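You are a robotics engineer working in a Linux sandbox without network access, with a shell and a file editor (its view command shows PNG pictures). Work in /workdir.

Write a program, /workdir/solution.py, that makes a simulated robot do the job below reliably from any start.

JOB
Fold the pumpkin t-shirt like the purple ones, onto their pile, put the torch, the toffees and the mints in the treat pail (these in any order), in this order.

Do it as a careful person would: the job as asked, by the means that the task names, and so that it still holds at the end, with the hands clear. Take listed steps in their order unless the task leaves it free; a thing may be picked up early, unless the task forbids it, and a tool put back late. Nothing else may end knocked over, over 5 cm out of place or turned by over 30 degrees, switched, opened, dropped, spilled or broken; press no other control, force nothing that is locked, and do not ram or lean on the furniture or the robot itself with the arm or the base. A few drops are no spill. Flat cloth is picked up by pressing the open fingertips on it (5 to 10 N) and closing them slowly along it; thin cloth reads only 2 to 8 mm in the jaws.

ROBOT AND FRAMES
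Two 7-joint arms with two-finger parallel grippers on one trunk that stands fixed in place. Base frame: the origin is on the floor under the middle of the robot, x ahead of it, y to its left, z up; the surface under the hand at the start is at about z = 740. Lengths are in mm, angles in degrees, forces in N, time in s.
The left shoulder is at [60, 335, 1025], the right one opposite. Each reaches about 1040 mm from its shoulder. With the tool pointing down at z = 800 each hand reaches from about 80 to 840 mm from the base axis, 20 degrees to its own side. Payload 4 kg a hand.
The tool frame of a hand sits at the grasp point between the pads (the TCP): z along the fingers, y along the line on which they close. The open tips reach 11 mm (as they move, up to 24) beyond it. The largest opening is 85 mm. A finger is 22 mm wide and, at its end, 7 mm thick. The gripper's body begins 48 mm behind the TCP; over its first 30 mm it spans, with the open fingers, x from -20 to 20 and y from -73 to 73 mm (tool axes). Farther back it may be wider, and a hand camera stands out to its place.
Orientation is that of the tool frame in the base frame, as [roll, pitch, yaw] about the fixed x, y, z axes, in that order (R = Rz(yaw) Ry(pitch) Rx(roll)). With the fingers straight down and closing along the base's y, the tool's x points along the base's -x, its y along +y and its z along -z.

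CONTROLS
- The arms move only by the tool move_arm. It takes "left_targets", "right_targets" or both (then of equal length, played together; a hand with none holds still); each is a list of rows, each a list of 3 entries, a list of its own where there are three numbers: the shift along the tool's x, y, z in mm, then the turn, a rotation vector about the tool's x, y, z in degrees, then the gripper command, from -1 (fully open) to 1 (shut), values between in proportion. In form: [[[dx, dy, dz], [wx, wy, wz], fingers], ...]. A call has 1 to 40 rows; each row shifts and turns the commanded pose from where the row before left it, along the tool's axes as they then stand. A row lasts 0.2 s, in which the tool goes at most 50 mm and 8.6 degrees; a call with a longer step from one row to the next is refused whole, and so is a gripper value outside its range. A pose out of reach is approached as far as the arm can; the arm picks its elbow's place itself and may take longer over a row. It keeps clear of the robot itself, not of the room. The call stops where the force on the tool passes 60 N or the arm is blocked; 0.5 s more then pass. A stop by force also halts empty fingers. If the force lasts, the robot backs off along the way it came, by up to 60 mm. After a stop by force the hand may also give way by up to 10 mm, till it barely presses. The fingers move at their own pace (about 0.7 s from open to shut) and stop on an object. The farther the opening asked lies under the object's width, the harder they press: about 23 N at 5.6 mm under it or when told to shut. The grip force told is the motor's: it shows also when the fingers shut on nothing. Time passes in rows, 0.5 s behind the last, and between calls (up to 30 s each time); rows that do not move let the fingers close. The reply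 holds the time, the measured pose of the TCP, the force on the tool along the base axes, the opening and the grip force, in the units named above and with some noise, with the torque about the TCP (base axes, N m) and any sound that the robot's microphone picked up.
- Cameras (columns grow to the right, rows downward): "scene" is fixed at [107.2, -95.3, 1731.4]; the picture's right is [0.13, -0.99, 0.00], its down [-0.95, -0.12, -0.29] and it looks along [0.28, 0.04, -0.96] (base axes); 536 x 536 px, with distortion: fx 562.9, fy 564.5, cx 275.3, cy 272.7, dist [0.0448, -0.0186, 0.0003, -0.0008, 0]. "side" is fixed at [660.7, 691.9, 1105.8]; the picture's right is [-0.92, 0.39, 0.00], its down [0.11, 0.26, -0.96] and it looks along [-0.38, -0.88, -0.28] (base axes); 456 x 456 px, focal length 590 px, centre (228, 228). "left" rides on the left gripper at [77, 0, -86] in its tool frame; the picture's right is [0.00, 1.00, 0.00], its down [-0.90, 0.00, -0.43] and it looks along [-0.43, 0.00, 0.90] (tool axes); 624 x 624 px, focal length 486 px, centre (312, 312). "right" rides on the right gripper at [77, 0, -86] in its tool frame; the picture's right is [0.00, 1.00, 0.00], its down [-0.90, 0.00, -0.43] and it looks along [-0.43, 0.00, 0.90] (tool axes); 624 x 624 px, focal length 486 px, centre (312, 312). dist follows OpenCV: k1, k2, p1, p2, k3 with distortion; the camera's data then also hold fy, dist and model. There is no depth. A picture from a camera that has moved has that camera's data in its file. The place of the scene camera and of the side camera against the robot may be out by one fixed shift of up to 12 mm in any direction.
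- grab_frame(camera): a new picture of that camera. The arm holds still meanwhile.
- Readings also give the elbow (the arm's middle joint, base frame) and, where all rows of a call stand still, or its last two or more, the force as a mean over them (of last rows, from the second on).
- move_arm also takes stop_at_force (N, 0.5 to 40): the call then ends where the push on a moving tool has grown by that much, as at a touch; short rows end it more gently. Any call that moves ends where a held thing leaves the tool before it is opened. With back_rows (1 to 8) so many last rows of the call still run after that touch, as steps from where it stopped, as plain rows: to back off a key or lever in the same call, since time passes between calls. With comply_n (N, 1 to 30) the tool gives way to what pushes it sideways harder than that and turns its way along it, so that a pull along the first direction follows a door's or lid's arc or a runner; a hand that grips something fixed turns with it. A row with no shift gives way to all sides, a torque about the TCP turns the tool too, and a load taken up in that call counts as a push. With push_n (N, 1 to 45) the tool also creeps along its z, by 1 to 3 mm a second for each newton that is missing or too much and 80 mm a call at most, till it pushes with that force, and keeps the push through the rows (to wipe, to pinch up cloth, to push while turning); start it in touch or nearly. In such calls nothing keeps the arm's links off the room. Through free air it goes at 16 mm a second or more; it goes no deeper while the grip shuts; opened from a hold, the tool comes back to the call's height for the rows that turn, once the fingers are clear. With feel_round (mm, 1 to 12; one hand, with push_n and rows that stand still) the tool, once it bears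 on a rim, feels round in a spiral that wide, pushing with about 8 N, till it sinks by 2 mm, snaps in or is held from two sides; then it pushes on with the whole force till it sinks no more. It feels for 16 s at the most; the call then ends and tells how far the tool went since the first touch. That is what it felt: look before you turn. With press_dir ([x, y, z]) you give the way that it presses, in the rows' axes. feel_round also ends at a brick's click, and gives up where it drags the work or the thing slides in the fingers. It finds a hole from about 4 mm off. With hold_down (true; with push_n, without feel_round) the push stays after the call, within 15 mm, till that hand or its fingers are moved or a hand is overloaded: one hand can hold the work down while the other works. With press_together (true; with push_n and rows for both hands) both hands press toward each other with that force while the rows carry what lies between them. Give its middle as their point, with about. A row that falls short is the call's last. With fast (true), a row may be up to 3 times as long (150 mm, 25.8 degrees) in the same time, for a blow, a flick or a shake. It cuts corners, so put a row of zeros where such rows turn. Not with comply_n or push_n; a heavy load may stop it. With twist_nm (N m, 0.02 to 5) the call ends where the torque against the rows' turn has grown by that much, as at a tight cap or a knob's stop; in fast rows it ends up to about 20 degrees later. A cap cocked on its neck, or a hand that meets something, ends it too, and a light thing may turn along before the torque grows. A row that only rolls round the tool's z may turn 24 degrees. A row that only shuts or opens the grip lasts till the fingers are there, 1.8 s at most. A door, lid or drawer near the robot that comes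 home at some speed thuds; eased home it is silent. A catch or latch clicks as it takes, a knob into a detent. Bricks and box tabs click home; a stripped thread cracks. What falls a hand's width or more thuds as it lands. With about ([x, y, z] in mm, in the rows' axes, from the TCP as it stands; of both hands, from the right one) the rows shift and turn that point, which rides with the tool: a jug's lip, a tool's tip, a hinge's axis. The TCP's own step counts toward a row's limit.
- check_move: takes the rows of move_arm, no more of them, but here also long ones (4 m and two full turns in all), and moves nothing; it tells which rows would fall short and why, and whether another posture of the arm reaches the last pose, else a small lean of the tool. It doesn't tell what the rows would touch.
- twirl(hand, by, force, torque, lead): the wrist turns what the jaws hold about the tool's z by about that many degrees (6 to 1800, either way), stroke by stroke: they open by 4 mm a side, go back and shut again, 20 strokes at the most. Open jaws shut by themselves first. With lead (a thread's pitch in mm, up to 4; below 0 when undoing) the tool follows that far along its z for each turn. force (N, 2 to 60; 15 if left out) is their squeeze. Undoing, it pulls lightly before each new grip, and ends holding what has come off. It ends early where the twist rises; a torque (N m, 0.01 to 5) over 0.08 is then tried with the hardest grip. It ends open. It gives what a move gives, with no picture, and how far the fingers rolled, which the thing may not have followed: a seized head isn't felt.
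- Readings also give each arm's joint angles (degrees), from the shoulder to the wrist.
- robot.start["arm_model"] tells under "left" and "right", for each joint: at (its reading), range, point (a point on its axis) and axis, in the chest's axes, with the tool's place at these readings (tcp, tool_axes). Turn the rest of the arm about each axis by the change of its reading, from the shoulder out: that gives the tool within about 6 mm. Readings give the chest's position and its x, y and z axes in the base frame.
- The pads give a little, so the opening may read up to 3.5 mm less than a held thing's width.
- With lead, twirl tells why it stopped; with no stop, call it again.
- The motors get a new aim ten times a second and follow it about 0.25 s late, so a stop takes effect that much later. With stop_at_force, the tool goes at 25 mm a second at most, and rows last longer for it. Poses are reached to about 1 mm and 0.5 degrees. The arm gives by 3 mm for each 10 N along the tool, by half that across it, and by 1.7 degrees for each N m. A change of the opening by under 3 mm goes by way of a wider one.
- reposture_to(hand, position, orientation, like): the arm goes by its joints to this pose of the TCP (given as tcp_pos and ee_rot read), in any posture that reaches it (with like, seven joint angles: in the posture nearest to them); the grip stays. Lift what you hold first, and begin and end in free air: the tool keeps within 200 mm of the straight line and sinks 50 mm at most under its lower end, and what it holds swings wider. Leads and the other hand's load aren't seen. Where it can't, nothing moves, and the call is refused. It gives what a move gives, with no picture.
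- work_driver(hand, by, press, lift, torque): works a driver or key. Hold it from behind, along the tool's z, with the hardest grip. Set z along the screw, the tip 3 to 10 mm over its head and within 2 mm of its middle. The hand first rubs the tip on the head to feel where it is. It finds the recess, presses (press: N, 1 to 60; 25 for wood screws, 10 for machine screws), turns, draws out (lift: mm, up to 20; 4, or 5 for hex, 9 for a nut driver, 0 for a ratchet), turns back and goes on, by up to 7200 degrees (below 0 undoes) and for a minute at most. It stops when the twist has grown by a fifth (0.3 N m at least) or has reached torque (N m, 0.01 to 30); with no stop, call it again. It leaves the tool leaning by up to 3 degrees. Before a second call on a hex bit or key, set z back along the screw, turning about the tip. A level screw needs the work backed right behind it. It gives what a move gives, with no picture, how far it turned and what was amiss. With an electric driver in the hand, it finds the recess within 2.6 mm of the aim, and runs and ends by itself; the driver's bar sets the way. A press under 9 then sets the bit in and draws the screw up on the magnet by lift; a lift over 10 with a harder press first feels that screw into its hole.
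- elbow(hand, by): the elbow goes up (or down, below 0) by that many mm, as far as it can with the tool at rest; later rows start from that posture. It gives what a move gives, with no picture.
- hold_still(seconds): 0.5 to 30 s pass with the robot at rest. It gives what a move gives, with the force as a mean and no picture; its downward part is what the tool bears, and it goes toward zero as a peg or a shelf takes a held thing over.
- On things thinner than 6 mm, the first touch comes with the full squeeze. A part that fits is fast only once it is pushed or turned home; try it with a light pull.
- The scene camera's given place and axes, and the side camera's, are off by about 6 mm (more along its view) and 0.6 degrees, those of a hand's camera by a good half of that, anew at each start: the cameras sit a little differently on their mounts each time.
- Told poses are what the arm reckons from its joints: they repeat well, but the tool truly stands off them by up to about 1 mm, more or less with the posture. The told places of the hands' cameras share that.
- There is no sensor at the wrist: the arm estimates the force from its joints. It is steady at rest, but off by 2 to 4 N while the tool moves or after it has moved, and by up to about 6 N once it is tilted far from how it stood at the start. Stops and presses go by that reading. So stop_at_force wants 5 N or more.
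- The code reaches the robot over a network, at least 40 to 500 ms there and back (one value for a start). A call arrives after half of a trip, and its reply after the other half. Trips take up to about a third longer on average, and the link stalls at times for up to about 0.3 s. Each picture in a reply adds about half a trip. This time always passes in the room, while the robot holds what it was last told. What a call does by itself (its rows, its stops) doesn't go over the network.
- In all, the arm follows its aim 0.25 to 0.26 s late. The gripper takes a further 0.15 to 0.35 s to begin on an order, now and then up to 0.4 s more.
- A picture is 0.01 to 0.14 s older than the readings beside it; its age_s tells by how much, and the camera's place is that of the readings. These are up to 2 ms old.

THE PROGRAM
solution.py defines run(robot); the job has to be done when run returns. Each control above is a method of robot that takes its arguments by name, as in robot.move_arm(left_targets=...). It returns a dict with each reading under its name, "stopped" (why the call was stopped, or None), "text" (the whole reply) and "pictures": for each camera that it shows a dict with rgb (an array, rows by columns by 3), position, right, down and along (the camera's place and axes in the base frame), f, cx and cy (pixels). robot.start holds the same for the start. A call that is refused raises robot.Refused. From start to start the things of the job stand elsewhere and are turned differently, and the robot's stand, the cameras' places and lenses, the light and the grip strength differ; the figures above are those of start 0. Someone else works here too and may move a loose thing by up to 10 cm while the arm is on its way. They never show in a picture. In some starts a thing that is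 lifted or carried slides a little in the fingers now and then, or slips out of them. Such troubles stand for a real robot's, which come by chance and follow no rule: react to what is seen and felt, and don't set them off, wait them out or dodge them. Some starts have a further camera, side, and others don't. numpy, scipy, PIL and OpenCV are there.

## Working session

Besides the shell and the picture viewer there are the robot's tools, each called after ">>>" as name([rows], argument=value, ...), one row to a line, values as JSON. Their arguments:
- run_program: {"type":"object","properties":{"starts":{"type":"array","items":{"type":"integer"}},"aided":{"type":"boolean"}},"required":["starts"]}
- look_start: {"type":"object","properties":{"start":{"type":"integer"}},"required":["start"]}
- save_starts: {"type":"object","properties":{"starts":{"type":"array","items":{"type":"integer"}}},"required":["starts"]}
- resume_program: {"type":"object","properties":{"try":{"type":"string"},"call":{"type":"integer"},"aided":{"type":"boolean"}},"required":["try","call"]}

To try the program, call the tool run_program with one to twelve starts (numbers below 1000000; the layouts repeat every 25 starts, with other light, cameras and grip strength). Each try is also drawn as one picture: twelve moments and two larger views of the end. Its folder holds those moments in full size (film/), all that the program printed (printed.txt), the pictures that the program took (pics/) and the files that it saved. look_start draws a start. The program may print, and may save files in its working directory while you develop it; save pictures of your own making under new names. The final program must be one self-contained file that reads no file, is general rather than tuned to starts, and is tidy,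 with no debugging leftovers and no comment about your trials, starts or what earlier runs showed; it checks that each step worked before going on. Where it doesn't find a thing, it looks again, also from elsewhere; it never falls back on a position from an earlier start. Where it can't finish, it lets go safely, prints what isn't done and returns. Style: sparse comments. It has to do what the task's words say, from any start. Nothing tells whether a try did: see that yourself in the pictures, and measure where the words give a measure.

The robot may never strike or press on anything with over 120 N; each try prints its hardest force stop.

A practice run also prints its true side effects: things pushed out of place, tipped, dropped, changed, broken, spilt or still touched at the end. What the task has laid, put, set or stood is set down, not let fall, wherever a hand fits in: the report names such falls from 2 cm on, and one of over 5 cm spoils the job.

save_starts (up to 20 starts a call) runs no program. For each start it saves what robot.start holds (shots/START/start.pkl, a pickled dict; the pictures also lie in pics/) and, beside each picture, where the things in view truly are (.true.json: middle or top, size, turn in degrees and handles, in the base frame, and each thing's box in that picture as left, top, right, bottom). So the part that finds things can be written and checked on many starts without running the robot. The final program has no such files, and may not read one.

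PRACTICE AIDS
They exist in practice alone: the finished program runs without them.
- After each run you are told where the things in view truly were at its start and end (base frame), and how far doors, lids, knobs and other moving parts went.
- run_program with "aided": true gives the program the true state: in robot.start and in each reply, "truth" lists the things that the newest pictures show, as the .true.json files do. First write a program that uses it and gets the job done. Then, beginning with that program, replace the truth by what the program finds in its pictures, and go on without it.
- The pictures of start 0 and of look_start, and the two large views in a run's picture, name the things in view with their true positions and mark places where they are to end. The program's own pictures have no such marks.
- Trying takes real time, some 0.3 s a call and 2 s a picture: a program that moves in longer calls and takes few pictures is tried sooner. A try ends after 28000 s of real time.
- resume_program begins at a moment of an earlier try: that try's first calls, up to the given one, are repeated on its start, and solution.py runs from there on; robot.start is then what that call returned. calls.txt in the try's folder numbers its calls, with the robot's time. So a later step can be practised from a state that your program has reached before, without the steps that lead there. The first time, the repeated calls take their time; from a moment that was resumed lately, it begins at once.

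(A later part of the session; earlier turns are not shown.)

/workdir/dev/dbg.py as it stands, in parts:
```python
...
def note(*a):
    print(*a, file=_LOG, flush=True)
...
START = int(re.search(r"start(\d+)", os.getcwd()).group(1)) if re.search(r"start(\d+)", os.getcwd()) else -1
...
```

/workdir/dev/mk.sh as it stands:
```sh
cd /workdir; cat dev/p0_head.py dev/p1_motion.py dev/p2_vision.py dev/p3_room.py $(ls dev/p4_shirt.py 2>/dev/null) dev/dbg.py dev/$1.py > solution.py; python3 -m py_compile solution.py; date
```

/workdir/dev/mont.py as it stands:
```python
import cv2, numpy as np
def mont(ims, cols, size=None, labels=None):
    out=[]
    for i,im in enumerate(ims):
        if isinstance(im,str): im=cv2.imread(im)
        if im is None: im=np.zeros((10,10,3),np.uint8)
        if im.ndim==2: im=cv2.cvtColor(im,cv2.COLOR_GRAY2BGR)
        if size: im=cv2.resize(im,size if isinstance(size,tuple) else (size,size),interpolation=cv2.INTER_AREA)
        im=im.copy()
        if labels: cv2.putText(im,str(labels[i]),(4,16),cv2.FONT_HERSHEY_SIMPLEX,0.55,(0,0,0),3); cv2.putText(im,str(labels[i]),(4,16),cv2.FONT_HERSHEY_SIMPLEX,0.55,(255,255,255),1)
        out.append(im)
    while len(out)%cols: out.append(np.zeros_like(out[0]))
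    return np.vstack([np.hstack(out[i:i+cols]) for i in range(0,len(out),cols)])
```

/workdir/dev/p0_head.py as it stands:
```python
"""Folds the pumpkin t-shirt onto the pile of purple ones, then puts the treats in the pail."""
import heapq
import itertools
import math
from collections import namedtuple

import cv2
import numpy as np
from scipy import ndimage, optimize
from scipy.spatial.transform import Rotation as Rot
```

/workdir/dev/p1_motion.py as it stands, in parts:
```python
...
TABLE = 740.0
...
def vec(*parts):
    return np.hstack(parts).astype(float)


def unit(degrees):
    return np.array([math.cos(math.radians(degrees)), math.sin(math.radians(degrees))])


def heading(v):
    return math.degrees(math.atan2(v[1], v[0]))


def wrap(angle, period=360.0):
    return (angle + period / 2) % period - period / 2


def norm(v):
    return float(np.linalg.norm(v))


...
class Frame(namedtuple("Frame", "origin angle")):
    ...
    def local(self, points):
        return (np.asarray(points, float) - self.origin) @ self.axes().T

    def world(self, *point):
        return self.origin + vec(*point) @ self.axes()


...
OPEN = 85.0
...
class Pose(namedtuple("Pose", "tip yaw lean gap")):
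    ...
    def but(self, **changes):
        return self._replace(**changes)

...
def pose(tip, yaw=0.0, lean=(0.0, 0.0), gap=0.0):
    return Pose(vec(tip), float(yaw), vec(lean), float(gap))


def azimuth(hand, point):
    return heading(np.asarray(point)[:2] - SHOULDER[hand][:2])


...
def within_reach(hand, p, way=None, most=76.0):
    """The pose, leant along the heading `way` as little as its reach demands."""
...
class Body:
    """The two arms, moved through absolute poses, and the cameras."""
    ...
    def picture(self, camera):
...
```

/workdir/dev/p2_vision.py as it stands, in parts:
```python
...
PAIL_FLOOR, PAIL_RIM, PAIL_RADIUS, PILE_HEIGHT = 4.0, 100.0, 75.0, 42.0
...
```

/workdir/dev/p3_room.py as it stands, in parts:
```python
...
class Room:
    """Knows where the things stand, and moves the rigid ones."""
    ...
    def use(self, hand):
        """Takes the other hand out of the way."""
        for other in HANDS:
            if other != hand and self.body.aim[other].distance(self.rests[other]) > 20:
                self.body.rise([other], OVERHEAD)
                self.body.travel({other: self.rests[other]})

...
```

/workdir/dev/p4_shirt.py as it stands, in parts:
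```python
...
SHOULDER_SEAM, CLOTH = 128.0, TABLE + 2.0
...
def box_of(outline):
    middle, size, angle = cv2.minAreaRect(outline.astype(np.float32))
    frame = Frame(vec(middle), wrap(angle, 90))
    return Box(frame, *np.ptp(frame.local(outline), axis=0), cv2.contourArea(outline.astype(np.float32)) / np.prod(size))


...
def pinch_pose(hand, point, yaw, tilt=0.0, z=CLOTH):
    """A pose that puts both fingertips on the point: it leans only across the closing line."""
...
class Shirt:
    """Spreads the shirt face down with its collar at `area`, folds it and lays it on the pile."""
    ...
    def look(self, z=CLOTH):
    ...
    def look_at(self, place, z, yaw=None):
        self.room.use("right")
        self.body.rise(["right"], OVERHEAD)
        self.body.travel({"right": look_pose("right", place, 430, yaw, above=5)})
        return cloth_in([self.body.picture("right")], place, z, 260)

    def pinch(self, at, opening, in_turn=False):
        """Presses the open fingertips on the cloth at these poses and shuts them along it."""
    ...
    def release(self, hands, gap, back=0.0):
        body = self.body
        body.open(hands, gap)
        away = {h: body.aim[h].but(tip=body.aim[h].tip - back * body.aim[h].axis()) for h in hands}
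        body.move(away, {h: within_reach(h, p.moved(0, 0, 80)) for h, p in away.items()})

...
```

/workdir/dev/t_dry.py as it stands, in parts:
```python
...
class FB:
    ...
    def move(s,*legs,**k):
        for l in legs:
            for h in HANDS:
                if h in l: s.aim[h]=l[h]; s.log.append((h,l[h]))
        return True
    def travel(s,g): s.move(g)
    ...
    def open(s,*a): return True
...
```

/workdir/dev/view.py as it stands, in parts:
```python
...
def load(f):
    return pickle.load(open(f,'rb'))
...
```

View /workdir/viz/m.png

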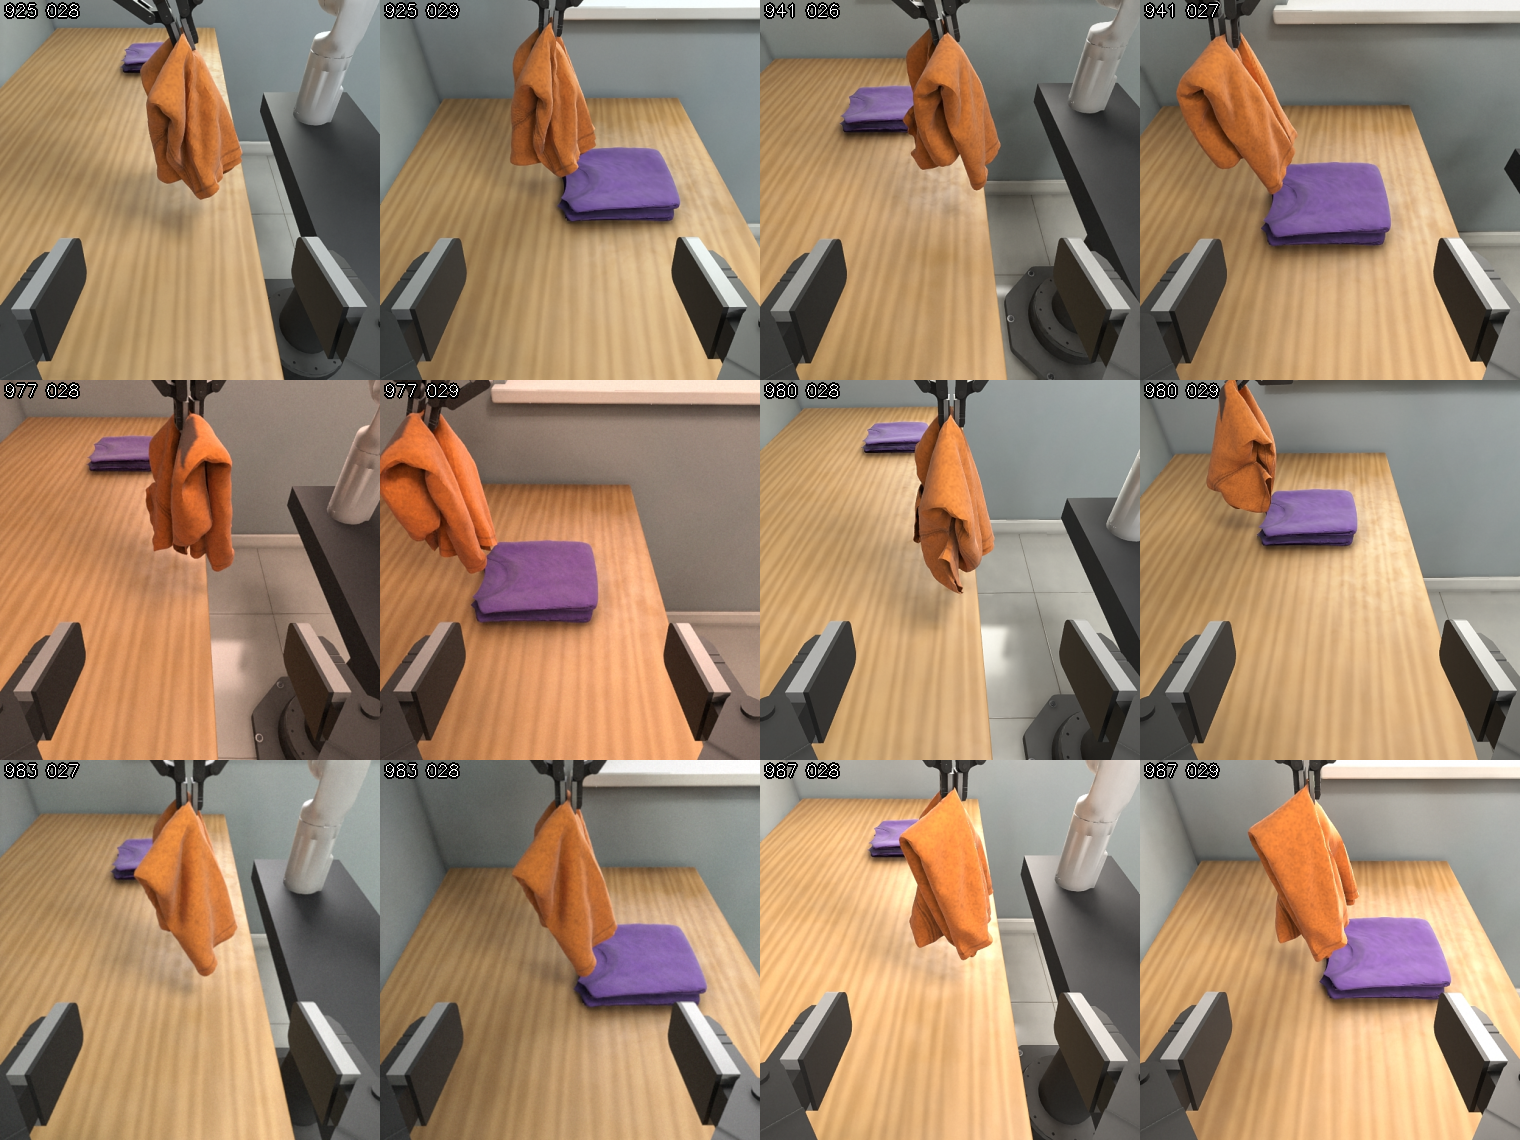

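```bash
cd /workdir; for k in 886 896 906 877; do grep -e "^area" runs/018_start$k/log.txt | cut -c1-40; grep -n -B4 "SHIRT half" runs/018_start$k/log.txt | cut -c1-90; done; grep -B4 "SHIRT half" runs/019_start925/log.txt | cut -c1-90; python3 - <<'E'
import json,glob
for k in range(25):
    seen={}
    for f in glob.glob(f'/workdir/shots/{k}/pics/*.true.json'):
        d=json.load(open(f))
        for t in (d if isinstance(d,list) else d.get('things',[])):
            if 'folded' in t['name']: seen[round(t['middle'][2])]=t['middle'][:2]
    print(k,seen.get(771),end='; ')
E
cat dev/t_plan.py | head -30
```

```text
area [345. -55.] {'torch': array([585., 
132-#116 [240.5 1204s] rise<look l:[724,36,911] y-97 l[-1,-28] F[0.2,-0.1,1.4] g26.4 j[-1,
133-#117 [243.2 1208s] travel<look l:[564,154,1087] y-90 l[0,-26] F[0.7,0.4,0.4] g85.2 j[-
134-#118 pic 25 left look
135-#119 pic 26 right look
136:SHIRT half Box(frame=Frame(origin=array([649.4, -47. ]), angle=2.337306022644043), len
area [445.  -5.] {'torch': array([525., 
130-#114 [264.9 1411s] rise<look l:[830,51,910] y-102 l[17,-27] F[0.4,0.4,0.0] g26.5 j[1,6
131-#115 [267.1 1414s] travel<look l:[665,203,1089] y-90 l[0,-26] F[0.5,-0.4,-2.5] g85.1 j
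132-#116 pic 25 left look
133-#117 pic 26 right look
134:SHIRT half Box(frame=Frame(origin=array([739.7, -24.9]), angle=-0.8814010620117188), l
area [345.   58.1] {'toffees': array([49
82-#74 [180.5 1158s] rise<look l:[738,118,909] y-101 l[-1,-28] F[0.1,1.1,-1.3] g26.4 j[-8,
83-#75 [183.4 1161s] travel<look l:[566,265,1088] y-90 l[0,-25] F[-0.3,2.2,1.1] g85.2 j[-4
84-#76 pic 17 left look
85-#77 pic 18 right look
86:SHIRT half Box(frame=Frame(origin=array([659. ,  51.3]), angle=-1.1017074584960938), le
area [441.  -5.] {'toffees': array([570.
130-#114 [256.8 1284s] rise<look l:[821,73,906] y-100 l[15,-27] F[0.3,1.1,0.3] g26.0 j[-4,
131-#115 [259.7 1287s] travel<look l:[663,203,1085] y-90 l[0,-25] F[0.2,-0.4,0.0] g85.3 j[
132-#116 pic 25 left look
133-#117 pic 26 right look
134:SHIRT half Box(frame=Frame(origin=array([751.8,   9.5]), angle=1.4144232273101807), le
#118 [243.3 1181s] rise<look l:[369,83,908] y-84 l[13,-27] F[0.2,0.1,0.7] g26.2 j[-34,22,-
#119 [245.3 1184s] travel<look l:[547,204,1086] y-90 l[0,-26] F[0.4,-0.5,-1.0] g85.1 j[-36
#120 pic 25 left look
#121 pic 26 right look
SHIRT half Box(frame=Frame(origin=array([455.1,  -2.8]), angle=2.556149959564209), length=
0 None; 1 None; 2 None; 3 None; 4 None; 5 None; 6 None; 7 None; 8 None; 9 None; 10 None; 11 None; 12 None; 13 None; 14 None; 15 None; 16 None; 17 None; 18 None; 19 None; 20 None; 21 None; 22 None; 23 None; 24 None; import sys,os,glob,pickle,json,time; os.chdir('/tmp'); sys.path.insert(0,'/workdir/dev')
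exec(''.join(open(f'/workdir/dev/{n}.py').read() for n in ('p0_head','p1_motion','p2_vision','p3_room')))
np.set_printoptions(suppress=True, linewidth=200, precision=0)
PILE={0:(505,-684),1:(555,-585),2:(655,-635),3:(555,-235),4:(655,-535),5:(655,-835),6:(555,-335),7:(505,-584),8:(455,-435),9:(605,-585),10:(455,-635),11:(455,-735),20:(505,-435)}
for lay in range(25):
    T={}
    for j in glob.glob(f'/workdir/shots/{lay}/pics/*.true.json'):
        for t in json.load(open(j))['things']:
            if 'centre' in t and t['centre'][2]>750.5: T[t['name']]=t
    if 'treat pail' not in T or any(n not in T for n in TREATS): print(lay,'incomplete'); continue
    heap=vec(T['pumpkin t-shirt']['centre'][:2])
    pile=vec(T['folded t-shirt']['centre'][:2]) if 'folded t-shirt' in T else vec(PILE.get(lay,heap+(0,-390)))
    r=Room(None); r.heap=heap
    r.things={n.split()[-1]:Thing(vec(T[n]['centre'][:2]),T[n]['yaw'],SHAPES[n.split()[-1]][0],2) for n in TREATS+('treat pail',)}
    r.things['pile']=Thing(pile,0,SHAPES['pile'][0],2)
    f,l=pile[0]-240,pile[1]+1085
    r.table=np.array([(f,l),(f,l-1530),(f+700,l-1530),(f+700,l)],np.float32)
    t0=time.time()
    try:
        a=r.work_area(); m=r.parking(a[1])
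    except Failed as e: print(lay,e); continue
    print(lay,pile,a,{k:(r.things[k].place,v) for k,v in m.items()}.__repr__().replace('array','').replace('.',''),f'{time.time()-t0:.1f}s')
    for n,g in m.items():
        if n!='pail':
            t0=time.time()
            p=next(filter(None,(r.plan_carry(n,h,g,azimuth(h,g)+np.arange(-105,106,15),(0,-12,12,24,34)) for h in r.hands_for(r.things[n].place))),None)
            if not p: print('   no carry',n); continue
            ro=r.route(n,p[0],p[2],p[3]); c=min(r.clearance(p[2],n),r.clearance(p[3],n))
            if c<5 or ro[0].tip[2]>850 or time.time()-t0>2: print('   shift',n,p[0],round(c),'HIGH' if ro[0].tip[2]>850 else '',f'{time.time()-t0:.1f}s')
            r.things[n]=r.things[n]._replace(place=g)
```

```bash
cd /workdir/dev; cat > e15.py <<'E'
MODE = "A3"
CASES = {886: ((345, -55), (455, -735)), 896: ((445, -5), (655, -634)), 906: ((345, 58), (555, -335)), 877: ((441, -5), (655, -634)), 925: ((325, 0), (505, -684))}
def tow(sh, box, shift, level, pile=None, peek=None, clear=30.0):
    body, hand = sh.body, "right"
    way = heading(shift)
    d = abs(unit(way - box.frame.angle))
    reach = min((box.length / 2 - 13) / max(d[0], 1e-3), (box.width / 2 - 13) / max(d[1], 1e-3))
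    spot = box.frame.origin + reach * unit(way)
    yaw = azimuth(hand, spot) + wrap(way + 90 - azimuth(hand, spot), 180)
    end = within_reach(hand, pose(vec(spot + shift, TABLE + 30), yaw), yaw)
    at = pinch_pose(hand, spot, yaw, end.lean @ unit(yaw), level + 5)
    note("tow", at, shift)
    if not sh.pinch({hand: at}, 55.0):
        return False
    def go(t, z):
        return {hand: within_reach(hand, at.but(tip=vec(spot + shift * t, z)))}
    L = norm(shift)
    if pile is None:
        body.move(go(15 / L, level + 22), go(1 - 15 / L, level + 22), go(1, level + 12), step=30.0)
    else:
        top = TABLE + PILE_HEIGHT
        body.move(go(35 / L, top + clear), step=25.0)
        peek()
        body.move(go(0.4, top + clear), step=25.0)
        peek()
        body.move(go(0.7, top + 25), step=25.0)
        peek()
        body.move(go(1 - 15 / L, top + 22), go(1, top + 13), step=25.0)
    sh.release([hand], 45.0, back=25.0)
    return True
def run(robot):
    body = Body(robot)
    room = Room(body)
    area, pile = CASES[START]
    goal = Frame(vec(pile), 0.0)
    sh = Shirt(room, area)
    c = sh.look(CLOTH + 6); box = box_of(c.outline); note("SHIRT", box)
    room.use("right")
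    def peek():
        y = max(pile[1] + 560, -300)
        body.travel({"left": within_reach("left", pose((min(pile[0], 600) - 80, y, 960), -75, 65 * unit(-75), OPEN), most=89)})
        body.picture("left")
    stage = goal.world(265, 220) if MODE == "A3" else vec(pile[0], box.frame.origin[1])
    tow(sh, box, stage - box.frame.origin, TABLE)
    c = sh.look_at(stage, CLOTH + 8); box = box_of(c.outline); note("SHIRT staged", box, stage)
    tow(sh, box, goal.origin - box.frame.origin, TABLE, goal, peek, 30.0 if MODE == "A3" else 55.0)
    c = sh.look_at(goal.origin, TABLE + PILE_HEIGHT + 15); b2 = box_of(c.outline)
    note(f"SHIRT piled {goal.local(b2.frame.origin)} {b2.frame.angle - goal.angle:.1f} {b2[1:]}")
E
sh mk.sh e15
```

```text
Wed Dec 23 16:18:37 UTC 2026
```

>>> resume_program(try="018_start886", call=117, aided=true)

```text
start 886: the program ran to its end; ended at 297 s after 31 calls; force stops 0; side effects: none; picture: runs/020_start886/film.png
truly, at the start (base frame, mm): pumpkin t-shirt middle [474.0, -386.0, 775.0], its own corners (two of the hem, then the upper outer ends) [[428.0, -389.0, 743.0], [468.0, -398.0, 741.0], [515.0, -461.0, 741.0], [460.0, -283.0, 741.0]], the middle of its top edge [528.0, -375.0, 747.0], 21% lying open; torch middle [362.0, 15.0, 782.0], turned -15.0 degrees; treat pail top [441.0, -157.0, 744.0], turned 89.0 degrees; toffees middle [521.0, -9.0, 755.0], turned 25.0 degrees; mints middle [280.0, -99.0, 752.0], turned 177.0 degrees; treat pail middle [441.0, -157.0, 790.0], turned 89.0 degrees; folded t-shirt middle [455.0, -735.0, 771.0], turned -89.0 degrees; folded t-shirt middle [465.0, -731.0, 750.0], turned -91.0 degrees
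truly, at the end (base frame, mm): pumpkin t-shirt middle [425.0, -734.0, 794.0], its own corners (two of the hem, then the upper outer ends) [[500.0, -687.0, 788.0], [513.0, -754.0, 791.0], [436.0, -702.0, 806.0], [442.0, -691.0, 790.0]], the middle of its top edge [537.0, -721.0, 783.0], 27% lying open; torch middle [586.0, 261.0, 782.0], turned -23.0 degrees; treat pail top [442.0, 318.0, 744.0], turned 93.0 degrees; toffees middle [677.0, 266.0, 755.0], turned 26.0 degrees; mints middle [586.0, 364.0, 752.0], turned -177.0 degrees; folded t-shirt middle [455.0, -735.0, 771.0], turned -89.0 degrees; folded t-shirt middle [465.0, -731.0, 750.0], turned -91.0 degrees
```

```bash
cd /workdir; cat > dev/al.py <<'E'
"""all pictures of tries: al.py size per dirs..."""
import sys,glob,pickle,os,cv2,numpy as np; sys.path.insert(0,'/workdir/dev')
from mont import mont
size,per=int(sys.argv[1]),int(sys.argv[2]); ims,labs=[],[]
for g in sys.argv[3:]:
  for r in sorted(glob.glob(f'/workdir/runs/{g}*')):
    for f in sorted(glob.glob(r+'/v*pkl')):
        d=pickle.load(open(f,'rb'))
        if d['who'].split('<')[0] in ('peek','look_at'): ims.append(d['pic']['rgb'][...,::-1]); labs.append(f"{os.path.basename(r)} {os.path.basename(f)[1:4]}")
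cv2.imwrite('/workdir/viz/m.png',mont(ims,per,size,labs))
E
python3 dev/al.py 480 3 020; grep -e SHIRT -e tow runs/020*/log.txt | cut -c1-220
```

```text
SHIRT Box(frame=Frame(origin=array([648.5, -48.2]), angle=4.332313537597656), length=np.float64(230.89896545287934), width=np.float64(184.35053131704342), fill=np.float64(0.8997366451557193))
tow Pose(tip=array([ 660.5, -126.7,  745. ]), yaw=8.707615669730735, lean=array([2.5, 0.4]), gap=0.0) [  71.5 -466.8]
#5 [253.7 800s] travel<pinch<tow r:[659,-126,911] y9 l[2,1] F[0.3,1.5,0.1] g55.2 j[6,52,-35,53,28,79,-24] 
#6 [256.7 814s] pinch<tow r:[661,-122,747] y9 l[3,1] F[-0.3,3.9,8.1] g7.6 j[5,62,-31,64,33,59,-30] 
#7 [260.7 837s] tow r:[731,-593,752] y9 l[2,1] F[-0.6,2.3,1.5] g7.6 j[-29,75,-33,29,31,78,22] 
#8 [262.4 848s] open<release<tow r:[731,-593,751] y9 l[2,1] F[-0.9,0.5,-0.2] g45.2 j[-29,75,-33,29,31,78,22] 
#9 [263.6 852s] release<tow r:[730,-593,855] y9 l[5,0] F[-0.7,0.7,-0.5] g45.6 j[-29,67,-35,28,31,84,22] 
SHIRT staged Box(frame=Frame(origin=array([ 718.6, -522.8]), angle=5.856013774871826), length=np.float64(233.36552251916953), width=np.float64(184.64673942298765), fill=np.float64(0.8964336658294503)) [ 720. -515.]
tow Pose(tip=array([ 622.4, -600.3,  745. ]), yaw=-51.17199322603713, lean=array([ 0., -0.]), gap=0.0) [-263.6 -212.2]
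#13 [268.3 859s] travel<pinch<tow r:[622,-599,909] y-51 l[0,0] F[-0.8,1.6,1.6] g55.6 j[-36,51,-26,52,20,81,-36] 
#14 [271.3 876s] pinch<tow r:[625,-598,747] y-51 l[1,0] F[1.5,3.9,10.5] g7.2 j[-36,60,-23,64,22,59,-39] 
#15 [272.6 887s] tow r:[594,-621,811] y-51 l[0,0] F[0.7,1.1,0.7] g6.8 j[-40,54,-25,65,22,65,-36] 
#16 [279.5 948s] settle<travel<peek<tow l:[375,-175,960] y-75 l[17,-63] F[-0.5,-0.5,0.6] g85.2 j[4,43,-54,128,10,-32,32] 
#17 [280.3 955s] travel<peek<tow l:[375,-175,960] y-75 l[17,-63] F[-0.5,-0.4,0.4] g85.2 j[4,43,-54,128,10,-32,32] 
#18 pic 4 left peek<tow
#19 [282.1 974s] tow r:[516,-684,811] y-51 l[0,0] F[0.0,0.6,0.3] g7.2 j[-51,50,-25,74,21,61,-28] 
#20 [282.8 981s] travel<peek<tow l:[375,-175,960] y-75 l[17,-63] F[-0.8,0.0,0.9] g85.2 j[4,43,-54,128,10,-32,32] 
#21 pic 5 left peek<tow
#22 [284.6 1002s] tow r:[437,-748,806] y-51 l[0,0] F[0.3,2.3,0.5] g7.2 j[-62,49,-26,77,22,59,-19] 
#23 [285.3 1011s] travel<peek<tow l:[375,-175,960] y-75 l[17,-63] F[-0.3,-0.2,0.8] g85.2 j[4,43,-54,128,10,-32,32] 
#24 pic 6 left peek<tow
#25 [287.3 1036s] tow r:[358,-811,793] y-51 l[0,0] F[1.1,2.8,0.5] g7.2 j[-72,51,-26,77,24,58,-9] 
#26 [289.1 1050s] open<release<tow r:[358,-811,793] y-51 l[0,0] F[0.3,3.0,0.2] g45.2 j[-72,51,-26,77,24,58,-9] 
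#27 [290.2 1059s] release<tow r:[358,-812,898] y-51 l[0,0] F[-0.4,0.4,-0.9] g45.2 j[-72,44,-27,70,19,71,-6] 
SHIRT piled [-21.2   3.7] 13.5 (np.float64(228.2084467979502), np.float64(183.81882501045254), np.float64(0.8922739877247307))
```

View /workdir/viz/m.png

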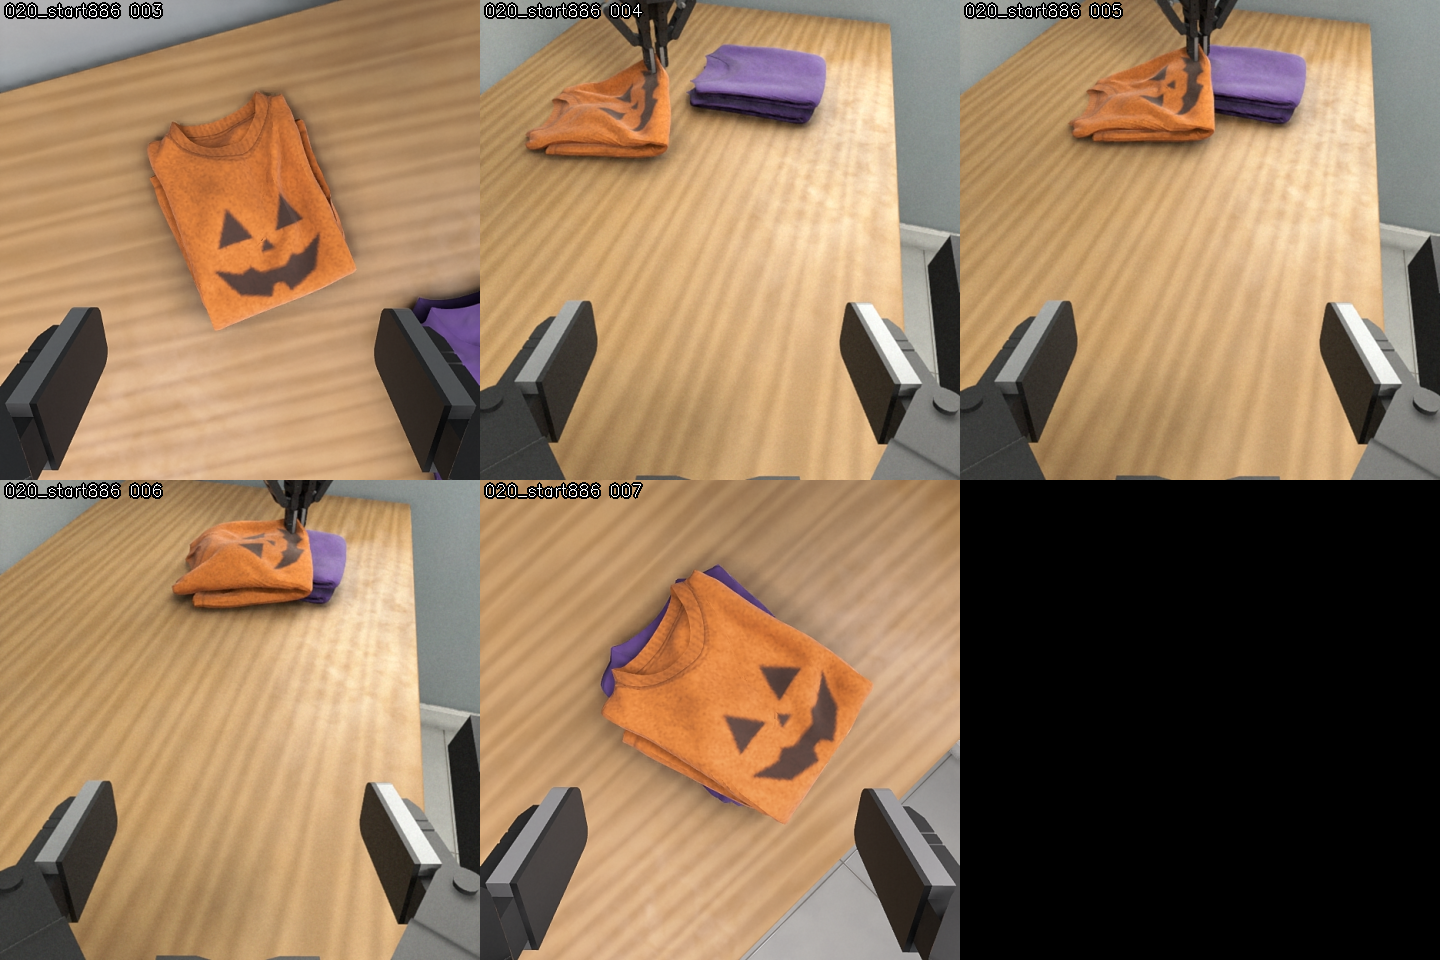

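```bash
cd /workdir/dev; sed -i 's/^MODE = "A3"/MODE = "A2"/' e15.py; sh mk.sh e15
```

```text
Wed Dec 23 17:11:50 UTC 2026
```

>>> resume_program(try="018_start886", call=117, aided=true)

```text
start 886: the program ran to its end; ended at 303 s after 38 calls; force stops 0; side effects: none; picture: runs/021_start886/film.png
truly, at the start (base frame, mm): pumpkin t-shirt middle [474.0, -386.0, 775.0], its own corners (two of the hem, then the upper outer ends) [[428.0, -389.0, 743.0], [468.0, -398.0, 741.0], [515.0, -461.0, 741.0], [460.0, -283.0, 741.0]], the middle of its top edge [528.0, -375.0, 747.0], 21% lying open; torch middle [362.0, 15.0, 782.0], turned -15.0 degrees; treat pail top [441.0, -157.0, 744.0], turned 89.0 degrees; toffees middle [521.0, -9.0, 755.0], turned 25.0 degrees; mints middle [280.0, -99.0, 752.0], turned 177.0 degrees; treat pail middle [441.0, -157.0, 790.0], turned 89.0 degrees; folded t-shirt middle [455.0, -735.0, 771.0], turned -89.0 degrees; folded t-shirt middle [465.0, -731.0, 750.0], turned -91.0 degrees
truly, at the end (base frame, mm): pumpkin t-shirt middle [446.0, -740.0, 795.0], its own corners (two of the hem, then the upper outer ends) [[525.0, -717.0, 789.0], [520.0, -782.0, 791.0], [462.0, -713.0, 806.0], [468.0, -708.0, 789.0]], the middle of its top edge [560.0, -748.0, 783.0], 26% lying open; torch middle [586.0, 261.0, 782.0], turned -23.0 degrees; treat pail top [442.0, 318.0, 744.0], turned 93.0 degrees; toffees middle [677.0, 266.0, 755.0], turned 26.0 degrees; mints middle [586.0, 364.0, 752.0], turned -177.0 degrees; folded t-shirt middle [457.0, -766.0, 771.0], turned -87.0 degrees; folded t-shirt middle [465.0, -735.0, 750.0], turned -91.0 degrees
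```

```bash
cd /workdir; python3 dev/al.py 420 3 021; grep -e SHIRT runs/021*/log.txt | cut -c1-220
```

```text
SHIRT Box(frame=Frame(origin=array([648.9, -48.2]), angle=4.299862861633301), length=np.float64(230.2448404041849), width=np.float64(184.33682798155198), fill=np.float64(0.9021242986932931))
SHIRT staged Box(frame=Frame(origin=array([437.4, -47.2]), angle=4.343240261077881), length=np.float64(230.0337039760743), width=np.float64(183.7240388869661), fill=np.float64(0.8941686027721027)) [455.  -48.2]
SHIRT piled [  1.  -10.5] 0.0 (np.float64(222.0), np.float64(179.0), np.float64(0.9137352454043693))
```

View /workdir/viz/m.png

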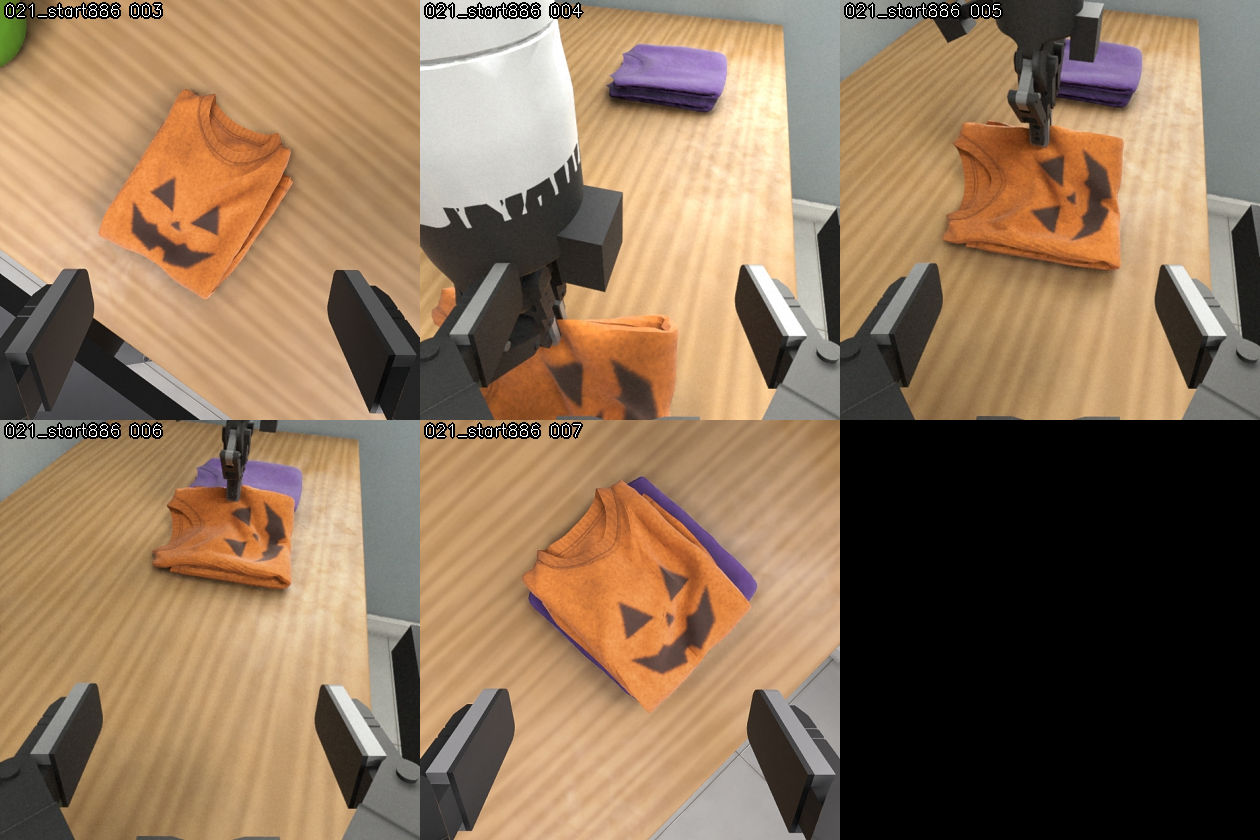

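```bash
cd /workdir/dev; cat e3.py e5.py | cut -c1-200; grep -n "^def " ecommon.py; cat e10.py | cut -c1-200; ls ../runs | awk -F_ '{print $1}' | uniq -c | tr '\n' ' '
```

```text
def pinch(b, at, opening=40.0, press=2.0, hover=50):
    over = {h: p.but(gap=opening).moved(0, 0, hover) for h, p in at.items()}
    near = {h: p.but(gap=opening).moved(0, 0, 8) for h, p in at.items()}
    g = lambda gap: {h: p.but(gap=gap).moved(0, 0, -press + tip_reach(gap) - TIP) for h, p in at.items()}
    return b.move(over, near, {**g(opening), "rows": 2}, g(opening), {**g(0), "rows": 4}, {**g(0), "rows": 2})

def run(robot):
    b = Body(robot)
    t = truth(b); c = vec(t["centre"][:2]); oc = np.array(t["own_corners"])
    th = heading(oc[3] - oc[2]) - 121.6
    loc = lambda x, y: c + x * unit(th) + y * unit(th + 90)
    A, B = loc(-49, 89), loc(71, -69)
    b.move({h: b.aim[h].but(yaw=0.0) for h in HANDS})
    at = {"left": reaching("left", vec(A, 741), th - 44, way=th - 44), "right": reaching("right", vec(B, 741), th, way=th)}
    print(th, at)
    b.move({h: p.moved(0, 0, 150).but(gap=40.0) for h, p in at.items()})
    pinch(b, at)
    yc = c[1]; x0 = c[0] - 220
    def both(x, half, z, lean):
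        return {h: pose((x, yc + SIDE[h] * half, z), 0, (lean, 0)) for h in HANDS}
    b.move({h: b.aim[h].moved(0, 0, 80) for h in HANDS}, both(x0 + 330, 210, 1130, 35))
    b.picture("side")
    for half in (230, 245):
        b.move(both(x0 + 330, half, 1130, 35), {"rows": 2, "left": both(x0 + 330, half, 1130, 35)["left"]})
    b.picture("side"); b.picture("scene")
    b.move(both(x0 + 450, 245, 1130, 35), both(x0 + 430, 245, 1040, 30), both(x0 + 100, 245, 780, 10), both(x0+50, 245, 750, 0), step=40)
    b.picture("side")
    b.move({**{h: b.aim[h].but(gap=40.0) for h in HANDS}, "rows": 2}, {h: b.aim[h].but(gap=40.0).moved(0, 0, 100) for h in HANDS},
           {"left": pose((300, 450, 1000), 0, gap=85), "right": pose((x0 + 230, yc, 1150), 0, (26, 0), 85)})
    b.picture("right"); b.picture("scene"); b.picture("side")
def run(robot):
    V = START // 25
    print("variant", V, os.getcwd())
    b = Body(robot)
    t = truth(b); c = vec(t["centre"][:2]); oc = np.array(t["own_corners"])
    th = heading(oc[3] - oc[2]) - 121.6
    loc = lambda x, y: c + x * unit(th) + y * unit(th + 90)
    b.move({h: b.aim[h].but(yaw=0.0) for h in HANDS})
    at = {"left": reaching("left", vec(loc(-49, 89), 741), th - 44, way=th - 44, least=20)}
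    if V % 2: at["right"] = reaching("right", vec(loc(68, -78), 741), th, way=th)
    else: at["right"] = reaching("right", vec(loc(64, -74), 741), th + 80, way=th + 80, least=15)
    b.move({h: p.moved(0, 0, 150).but(gap=40.0) for h, p in at.items()})
    pinch(b, at, opening=40 if V % 2 else 55)
    yc = -90; x0 = 270
    def both(x, half, z, lean):
        return {h: pose((x, yc + SIDE[h] * half, z), 0, (lean, 0)) for h in HANDS}
    up = {h: b.aim[h].moved(0, 0, 80) for h in HANDS}
    H = 195
    if V < 4:
        b.move(up, both(x0 + 330, H + 10, 1090, 35), both(x0 + 450, H, 1070, 30), both(x0 + 140, H, 780, 10), both(x0 + 110, H, 750, 5), step=45)
    else:
        back = 60 if V < 6 else 100
        b.move(up, both(x0 + 200, H + 10, 1090, 30), both(x0 + 120, H, 1070, 30), both(x0 + 400, H, 840, 20), both(x0 + 400 - back, H, 750, 10), step=45)
    release(b)
    o = overview(b, x0 + 220, yc)
    if V < 4:
        cs = {h: o[np.argmax(o @ vec(1, SIDE[h] * 0.6))] - vec(14, SIDE[h] * 8) for h in HANDS}
        at = {h: reaching(h, vec(cs[h], 741), 0, way=0) for h in HANDS}
        pinch(b, at)
        xh = (cs["left"][0] + cs["right"][0]) / 2; yc = (cs["left"][1] + cs["right"][1]) / 2
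        top = [320, 350, 380, 410][V]
        xl = xh - 280
        b.move(both(xh - 60, 136, 850, 15), both(xl + 60, 136, 740 + 280, 25), both(xl - 30, 136, 740 + top, 30))
        b.picture("side")
        b.move(both(xl + 60, 136, 740 + top - 25, 30), both(xh - 30, 136, 800, 15), both(xh + 20, 136, 748, 15), step=45)
    else:
        cs = {}
        for h in HANDS:
            near = o[abs(o[:, 1] - (yc + SIDE[h] * 135)) < 4]
            cs[h] = near[np.argmax(near[:, 0])] - vec(10, 0)
        at = {h: reaching(h, vec(cs[h], 741), 0, way=0) for h in HANDS}
        pinch(b, at)
        b.move({h: b.aim[h].moved(0, 0, 80) for h in HANDS}, both(x0 + 450, 128, 1160, 40))
        b.picture("side")
        b.move(both(x0 + 400, 128, 1110, 35), both(x0 + 110, 128, 790, 10), both(x0 + 70, 128, 748, 5), step=45)
    release(b)
    overview(b, x0 + 220, yc)
3:def pinch(b, at, opening=35.0, press=2.0, hover=60):
9:def release(b, hands=HANDS, gap=30.0, up=80, back=0):
13:def view_pose(hand, target, height, yaw=0.0, least=24.0, row=9.0):
23:def overview(b, x, y, height=520, z=742):
27:def stage1(b, yc, x0, Brel=(78, -84), back=100, opening=40):
50:def furthest(points, angle):
53:def flat_frame(outline):
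72:def stage2(b, o, yc, x0, w=128, narrow=None):
88:def untuck(b, frame, outline, mode):
110:def pull_sleeves(b, frame, outline):
122:def fold_side(b, frame, outline, side, hem=99.0, top=110.0, inset=4.0, tilt=45.0, opening=30.0, arc=0.6):
143:def fold_half(b, frame, outline, over=14.0, inset=6, margin=14):
167:def box_of(outline):
172:def transfer(b, outline, pile, mode):
MODE = 0
def shot(b):
    b.picture("side" if "side" in b.robot.start["pictures"] or True else "scene")
def run(robot):
    b = Body(robot)
    b.aim = {h: b.measured(h, pose((0, 0, 0), 0, gap=b.gap(h))) for h in HANDS}
    pic = b.picture("right")
    note([(t["name"], t.get("centre") or t.get("middle")) for t in b.state["truth"]])
    o = on_level(pic, contour(shirt_mask(pic)), 755)
    f, (L, W) = box_of(o)
    note("packet", f, L, W)
    pile = Frame(vec(505, -435), -3.0)
    h = "right"
    if MODE == 0:
        at = pinch_pose(h, vec(f.world(-L / 2 + 12, 0), 743.0), f.angle + 90)
        pinch(b, {h: at}, 55)
        P = lambda s, z, lean: {h: within_reach(h, pose(vec(pile.world(s, 0), z), pile.angle + 90, unit(pile.angle) * lean), pile.angle)}
        b.move({h: at.but(tip=vec(f.world(-L / 2 + 40, 0), 850))}, {h: within_reach(h, at.but(tip=vec(f.world(L / 2 - 40, 0), 1030)))}, P(L / 2 + 15, 1030, 0), step=35)
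        b.move(P(L / 2 + 5, 782 + L - 20, 0), P(-L / 2 + 60, 830, 15), P(-L / 2 + 18, 797, 20), step=25)
    release(b, [h], gap=45.0, back=25)
    overview(b, 505, -435, 450)
      1 002       1 004       1 005       1 006       2 007       1 008       8 009       8 010       1 011      12 012      12 013       1 014      12 015       8 016       6 017      12 018      12 019       1 020       1 021 
```

```bash
cd /workdir; ls runs/010_start20 runs/010_start20/pics | head -40; python3 - <<'E'
import glob,cv2,sys,os
sys.path.insert(0,'/workdir/dev')
from mont import mont
ims,labs=[],[]
for k in (20,45,70,95):
    for run in ('010','009'):
        r=f'/workdir/runs/{run}_start{k}'
    fs=sorted(glob.glob(f'/workdir/runs/010_start{k}/pics/*.png'))
    fs=[f for f in fs if not os.path.basename(f).startswith('000')][-4:]
    for f in fs: ims.append(cv2.imread(f)); labs.append(f'{k} '+os.path.basename(f)[:-4])
cv2.imwrite('/workdir/viz/m.png',mont(ims,4,300,labs))
E
ls runs | grep -e ^009 -e ^010 | tr '\n' ' '
```

```text
runs/010_start20:
calls.txt
film
film.png
log.txt
pics
printed.txt
solution.py
v01_right.pkl
v02_side.pkl
v03_right.pkl

runs/010_start20/pics:
000_left.json
000_left.png
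000_right.json
000_right.png
000_scene.json
000_scene.png
000_side.json
000_side.png
010_right.json
010_right.png
015_side.json
015_side.png
021_right.json
021_right.png
009_start120 009_start145 009_start170 009_start195 009_start20 009_start45 009_start70 009_start95 010_start120 010_start145 010_start170 010_start195 010_start20 010_start45 010_start70 010_start95 
```

```bash
cd /workdir; diff <(tail -42 runs/010_start20/solution.py) dev/e5.py | head -5; python3 - <<'E'
import glob,cv2,sys,os
sys.path.insert(0,'/workdir/dev')
from mont import mont
ims,labs=[],[]
for j in range(3):
  for k in (20,45,70,95):
    fs=sorted(glob.glob(f'/workdir/runs/010_start{k}/pics/*.png'))
    fs=[f for f in fs if not os.path.basename(f).startswith('000')]
    f=fs[j]; ims.append(cv2.imread(f)); labs.append(f'{k} '+os.path.basename(f)[:-4])
cv2.imwrite('/workdir/viz/m.png',mont(ims,4,300,labs))
E
```

```text
1,7c1,4
<             return p
< PARK = {"left": pose((520, 520, 920), 0, (5, 0), 40), "right": pose((520, -560, 920), 0, (5, 0), 40)}
< def overview(b, x, y, height=560):
<     b.move({"left": PARK["left"], "right": view_pose("right", (x, y), height)})
```

View /workdir/viz/m.png

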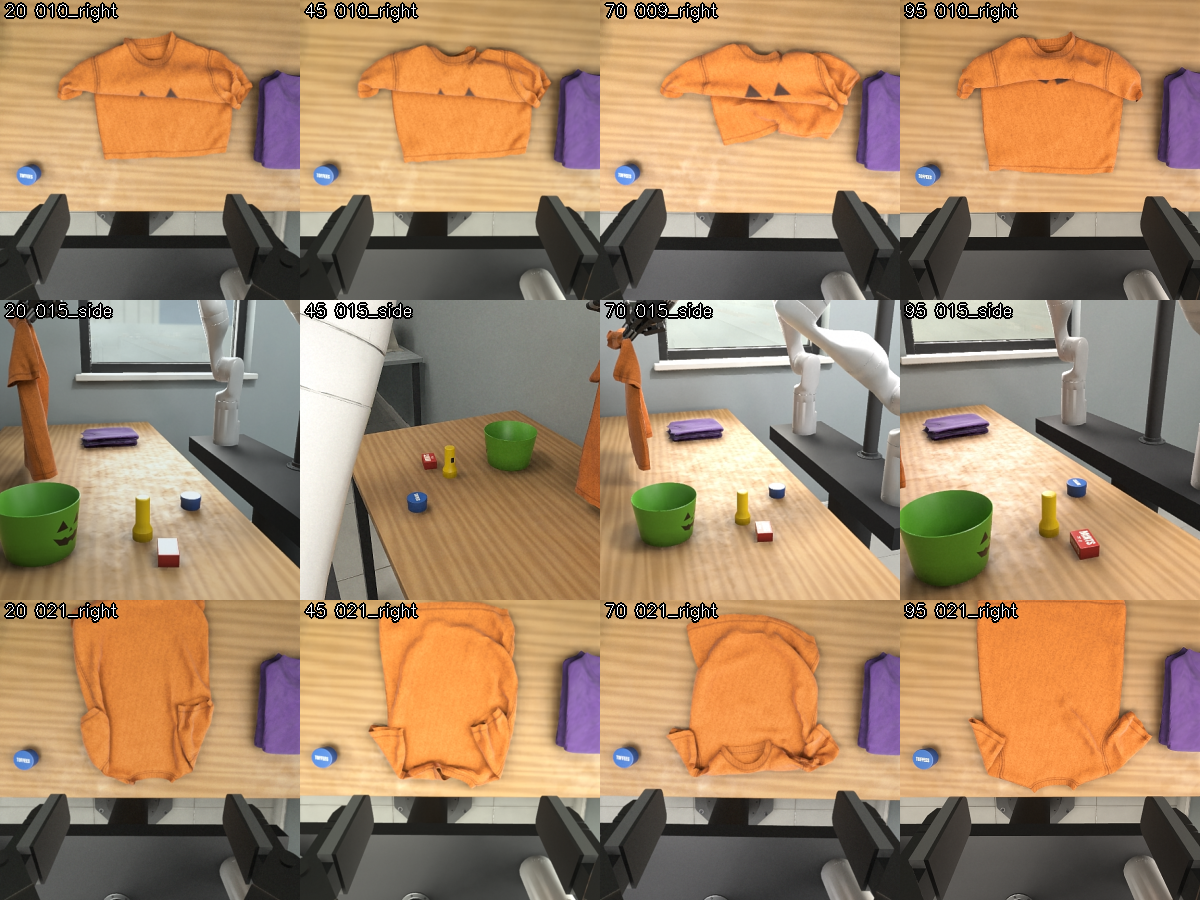

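```bash
cd /workdir; python3 - <<'E'
import glob,cv2,sys,os
sys.path.insert(0,'/workdir/dev')
from mont import mont
ims,labs=[],[]
for j in (-3,-2,-1):
  for k in (20,45,70,95):
    fs=sorted(glob.glob(f'/workdir/runs/009_start{k}/pics/*.png'))
    fs=[f for f in fs if not os.path.basename(f).startswith('000')]
    f=fs[j]; ims.append(cv2.imread(f)); labs.append(f'{k} '+os.path.basename(f)[:-4])
cv2.imwrite('/workdir/viz/m.png',mont(ims,4,300,labs))
E
```

```text
(no output)
```

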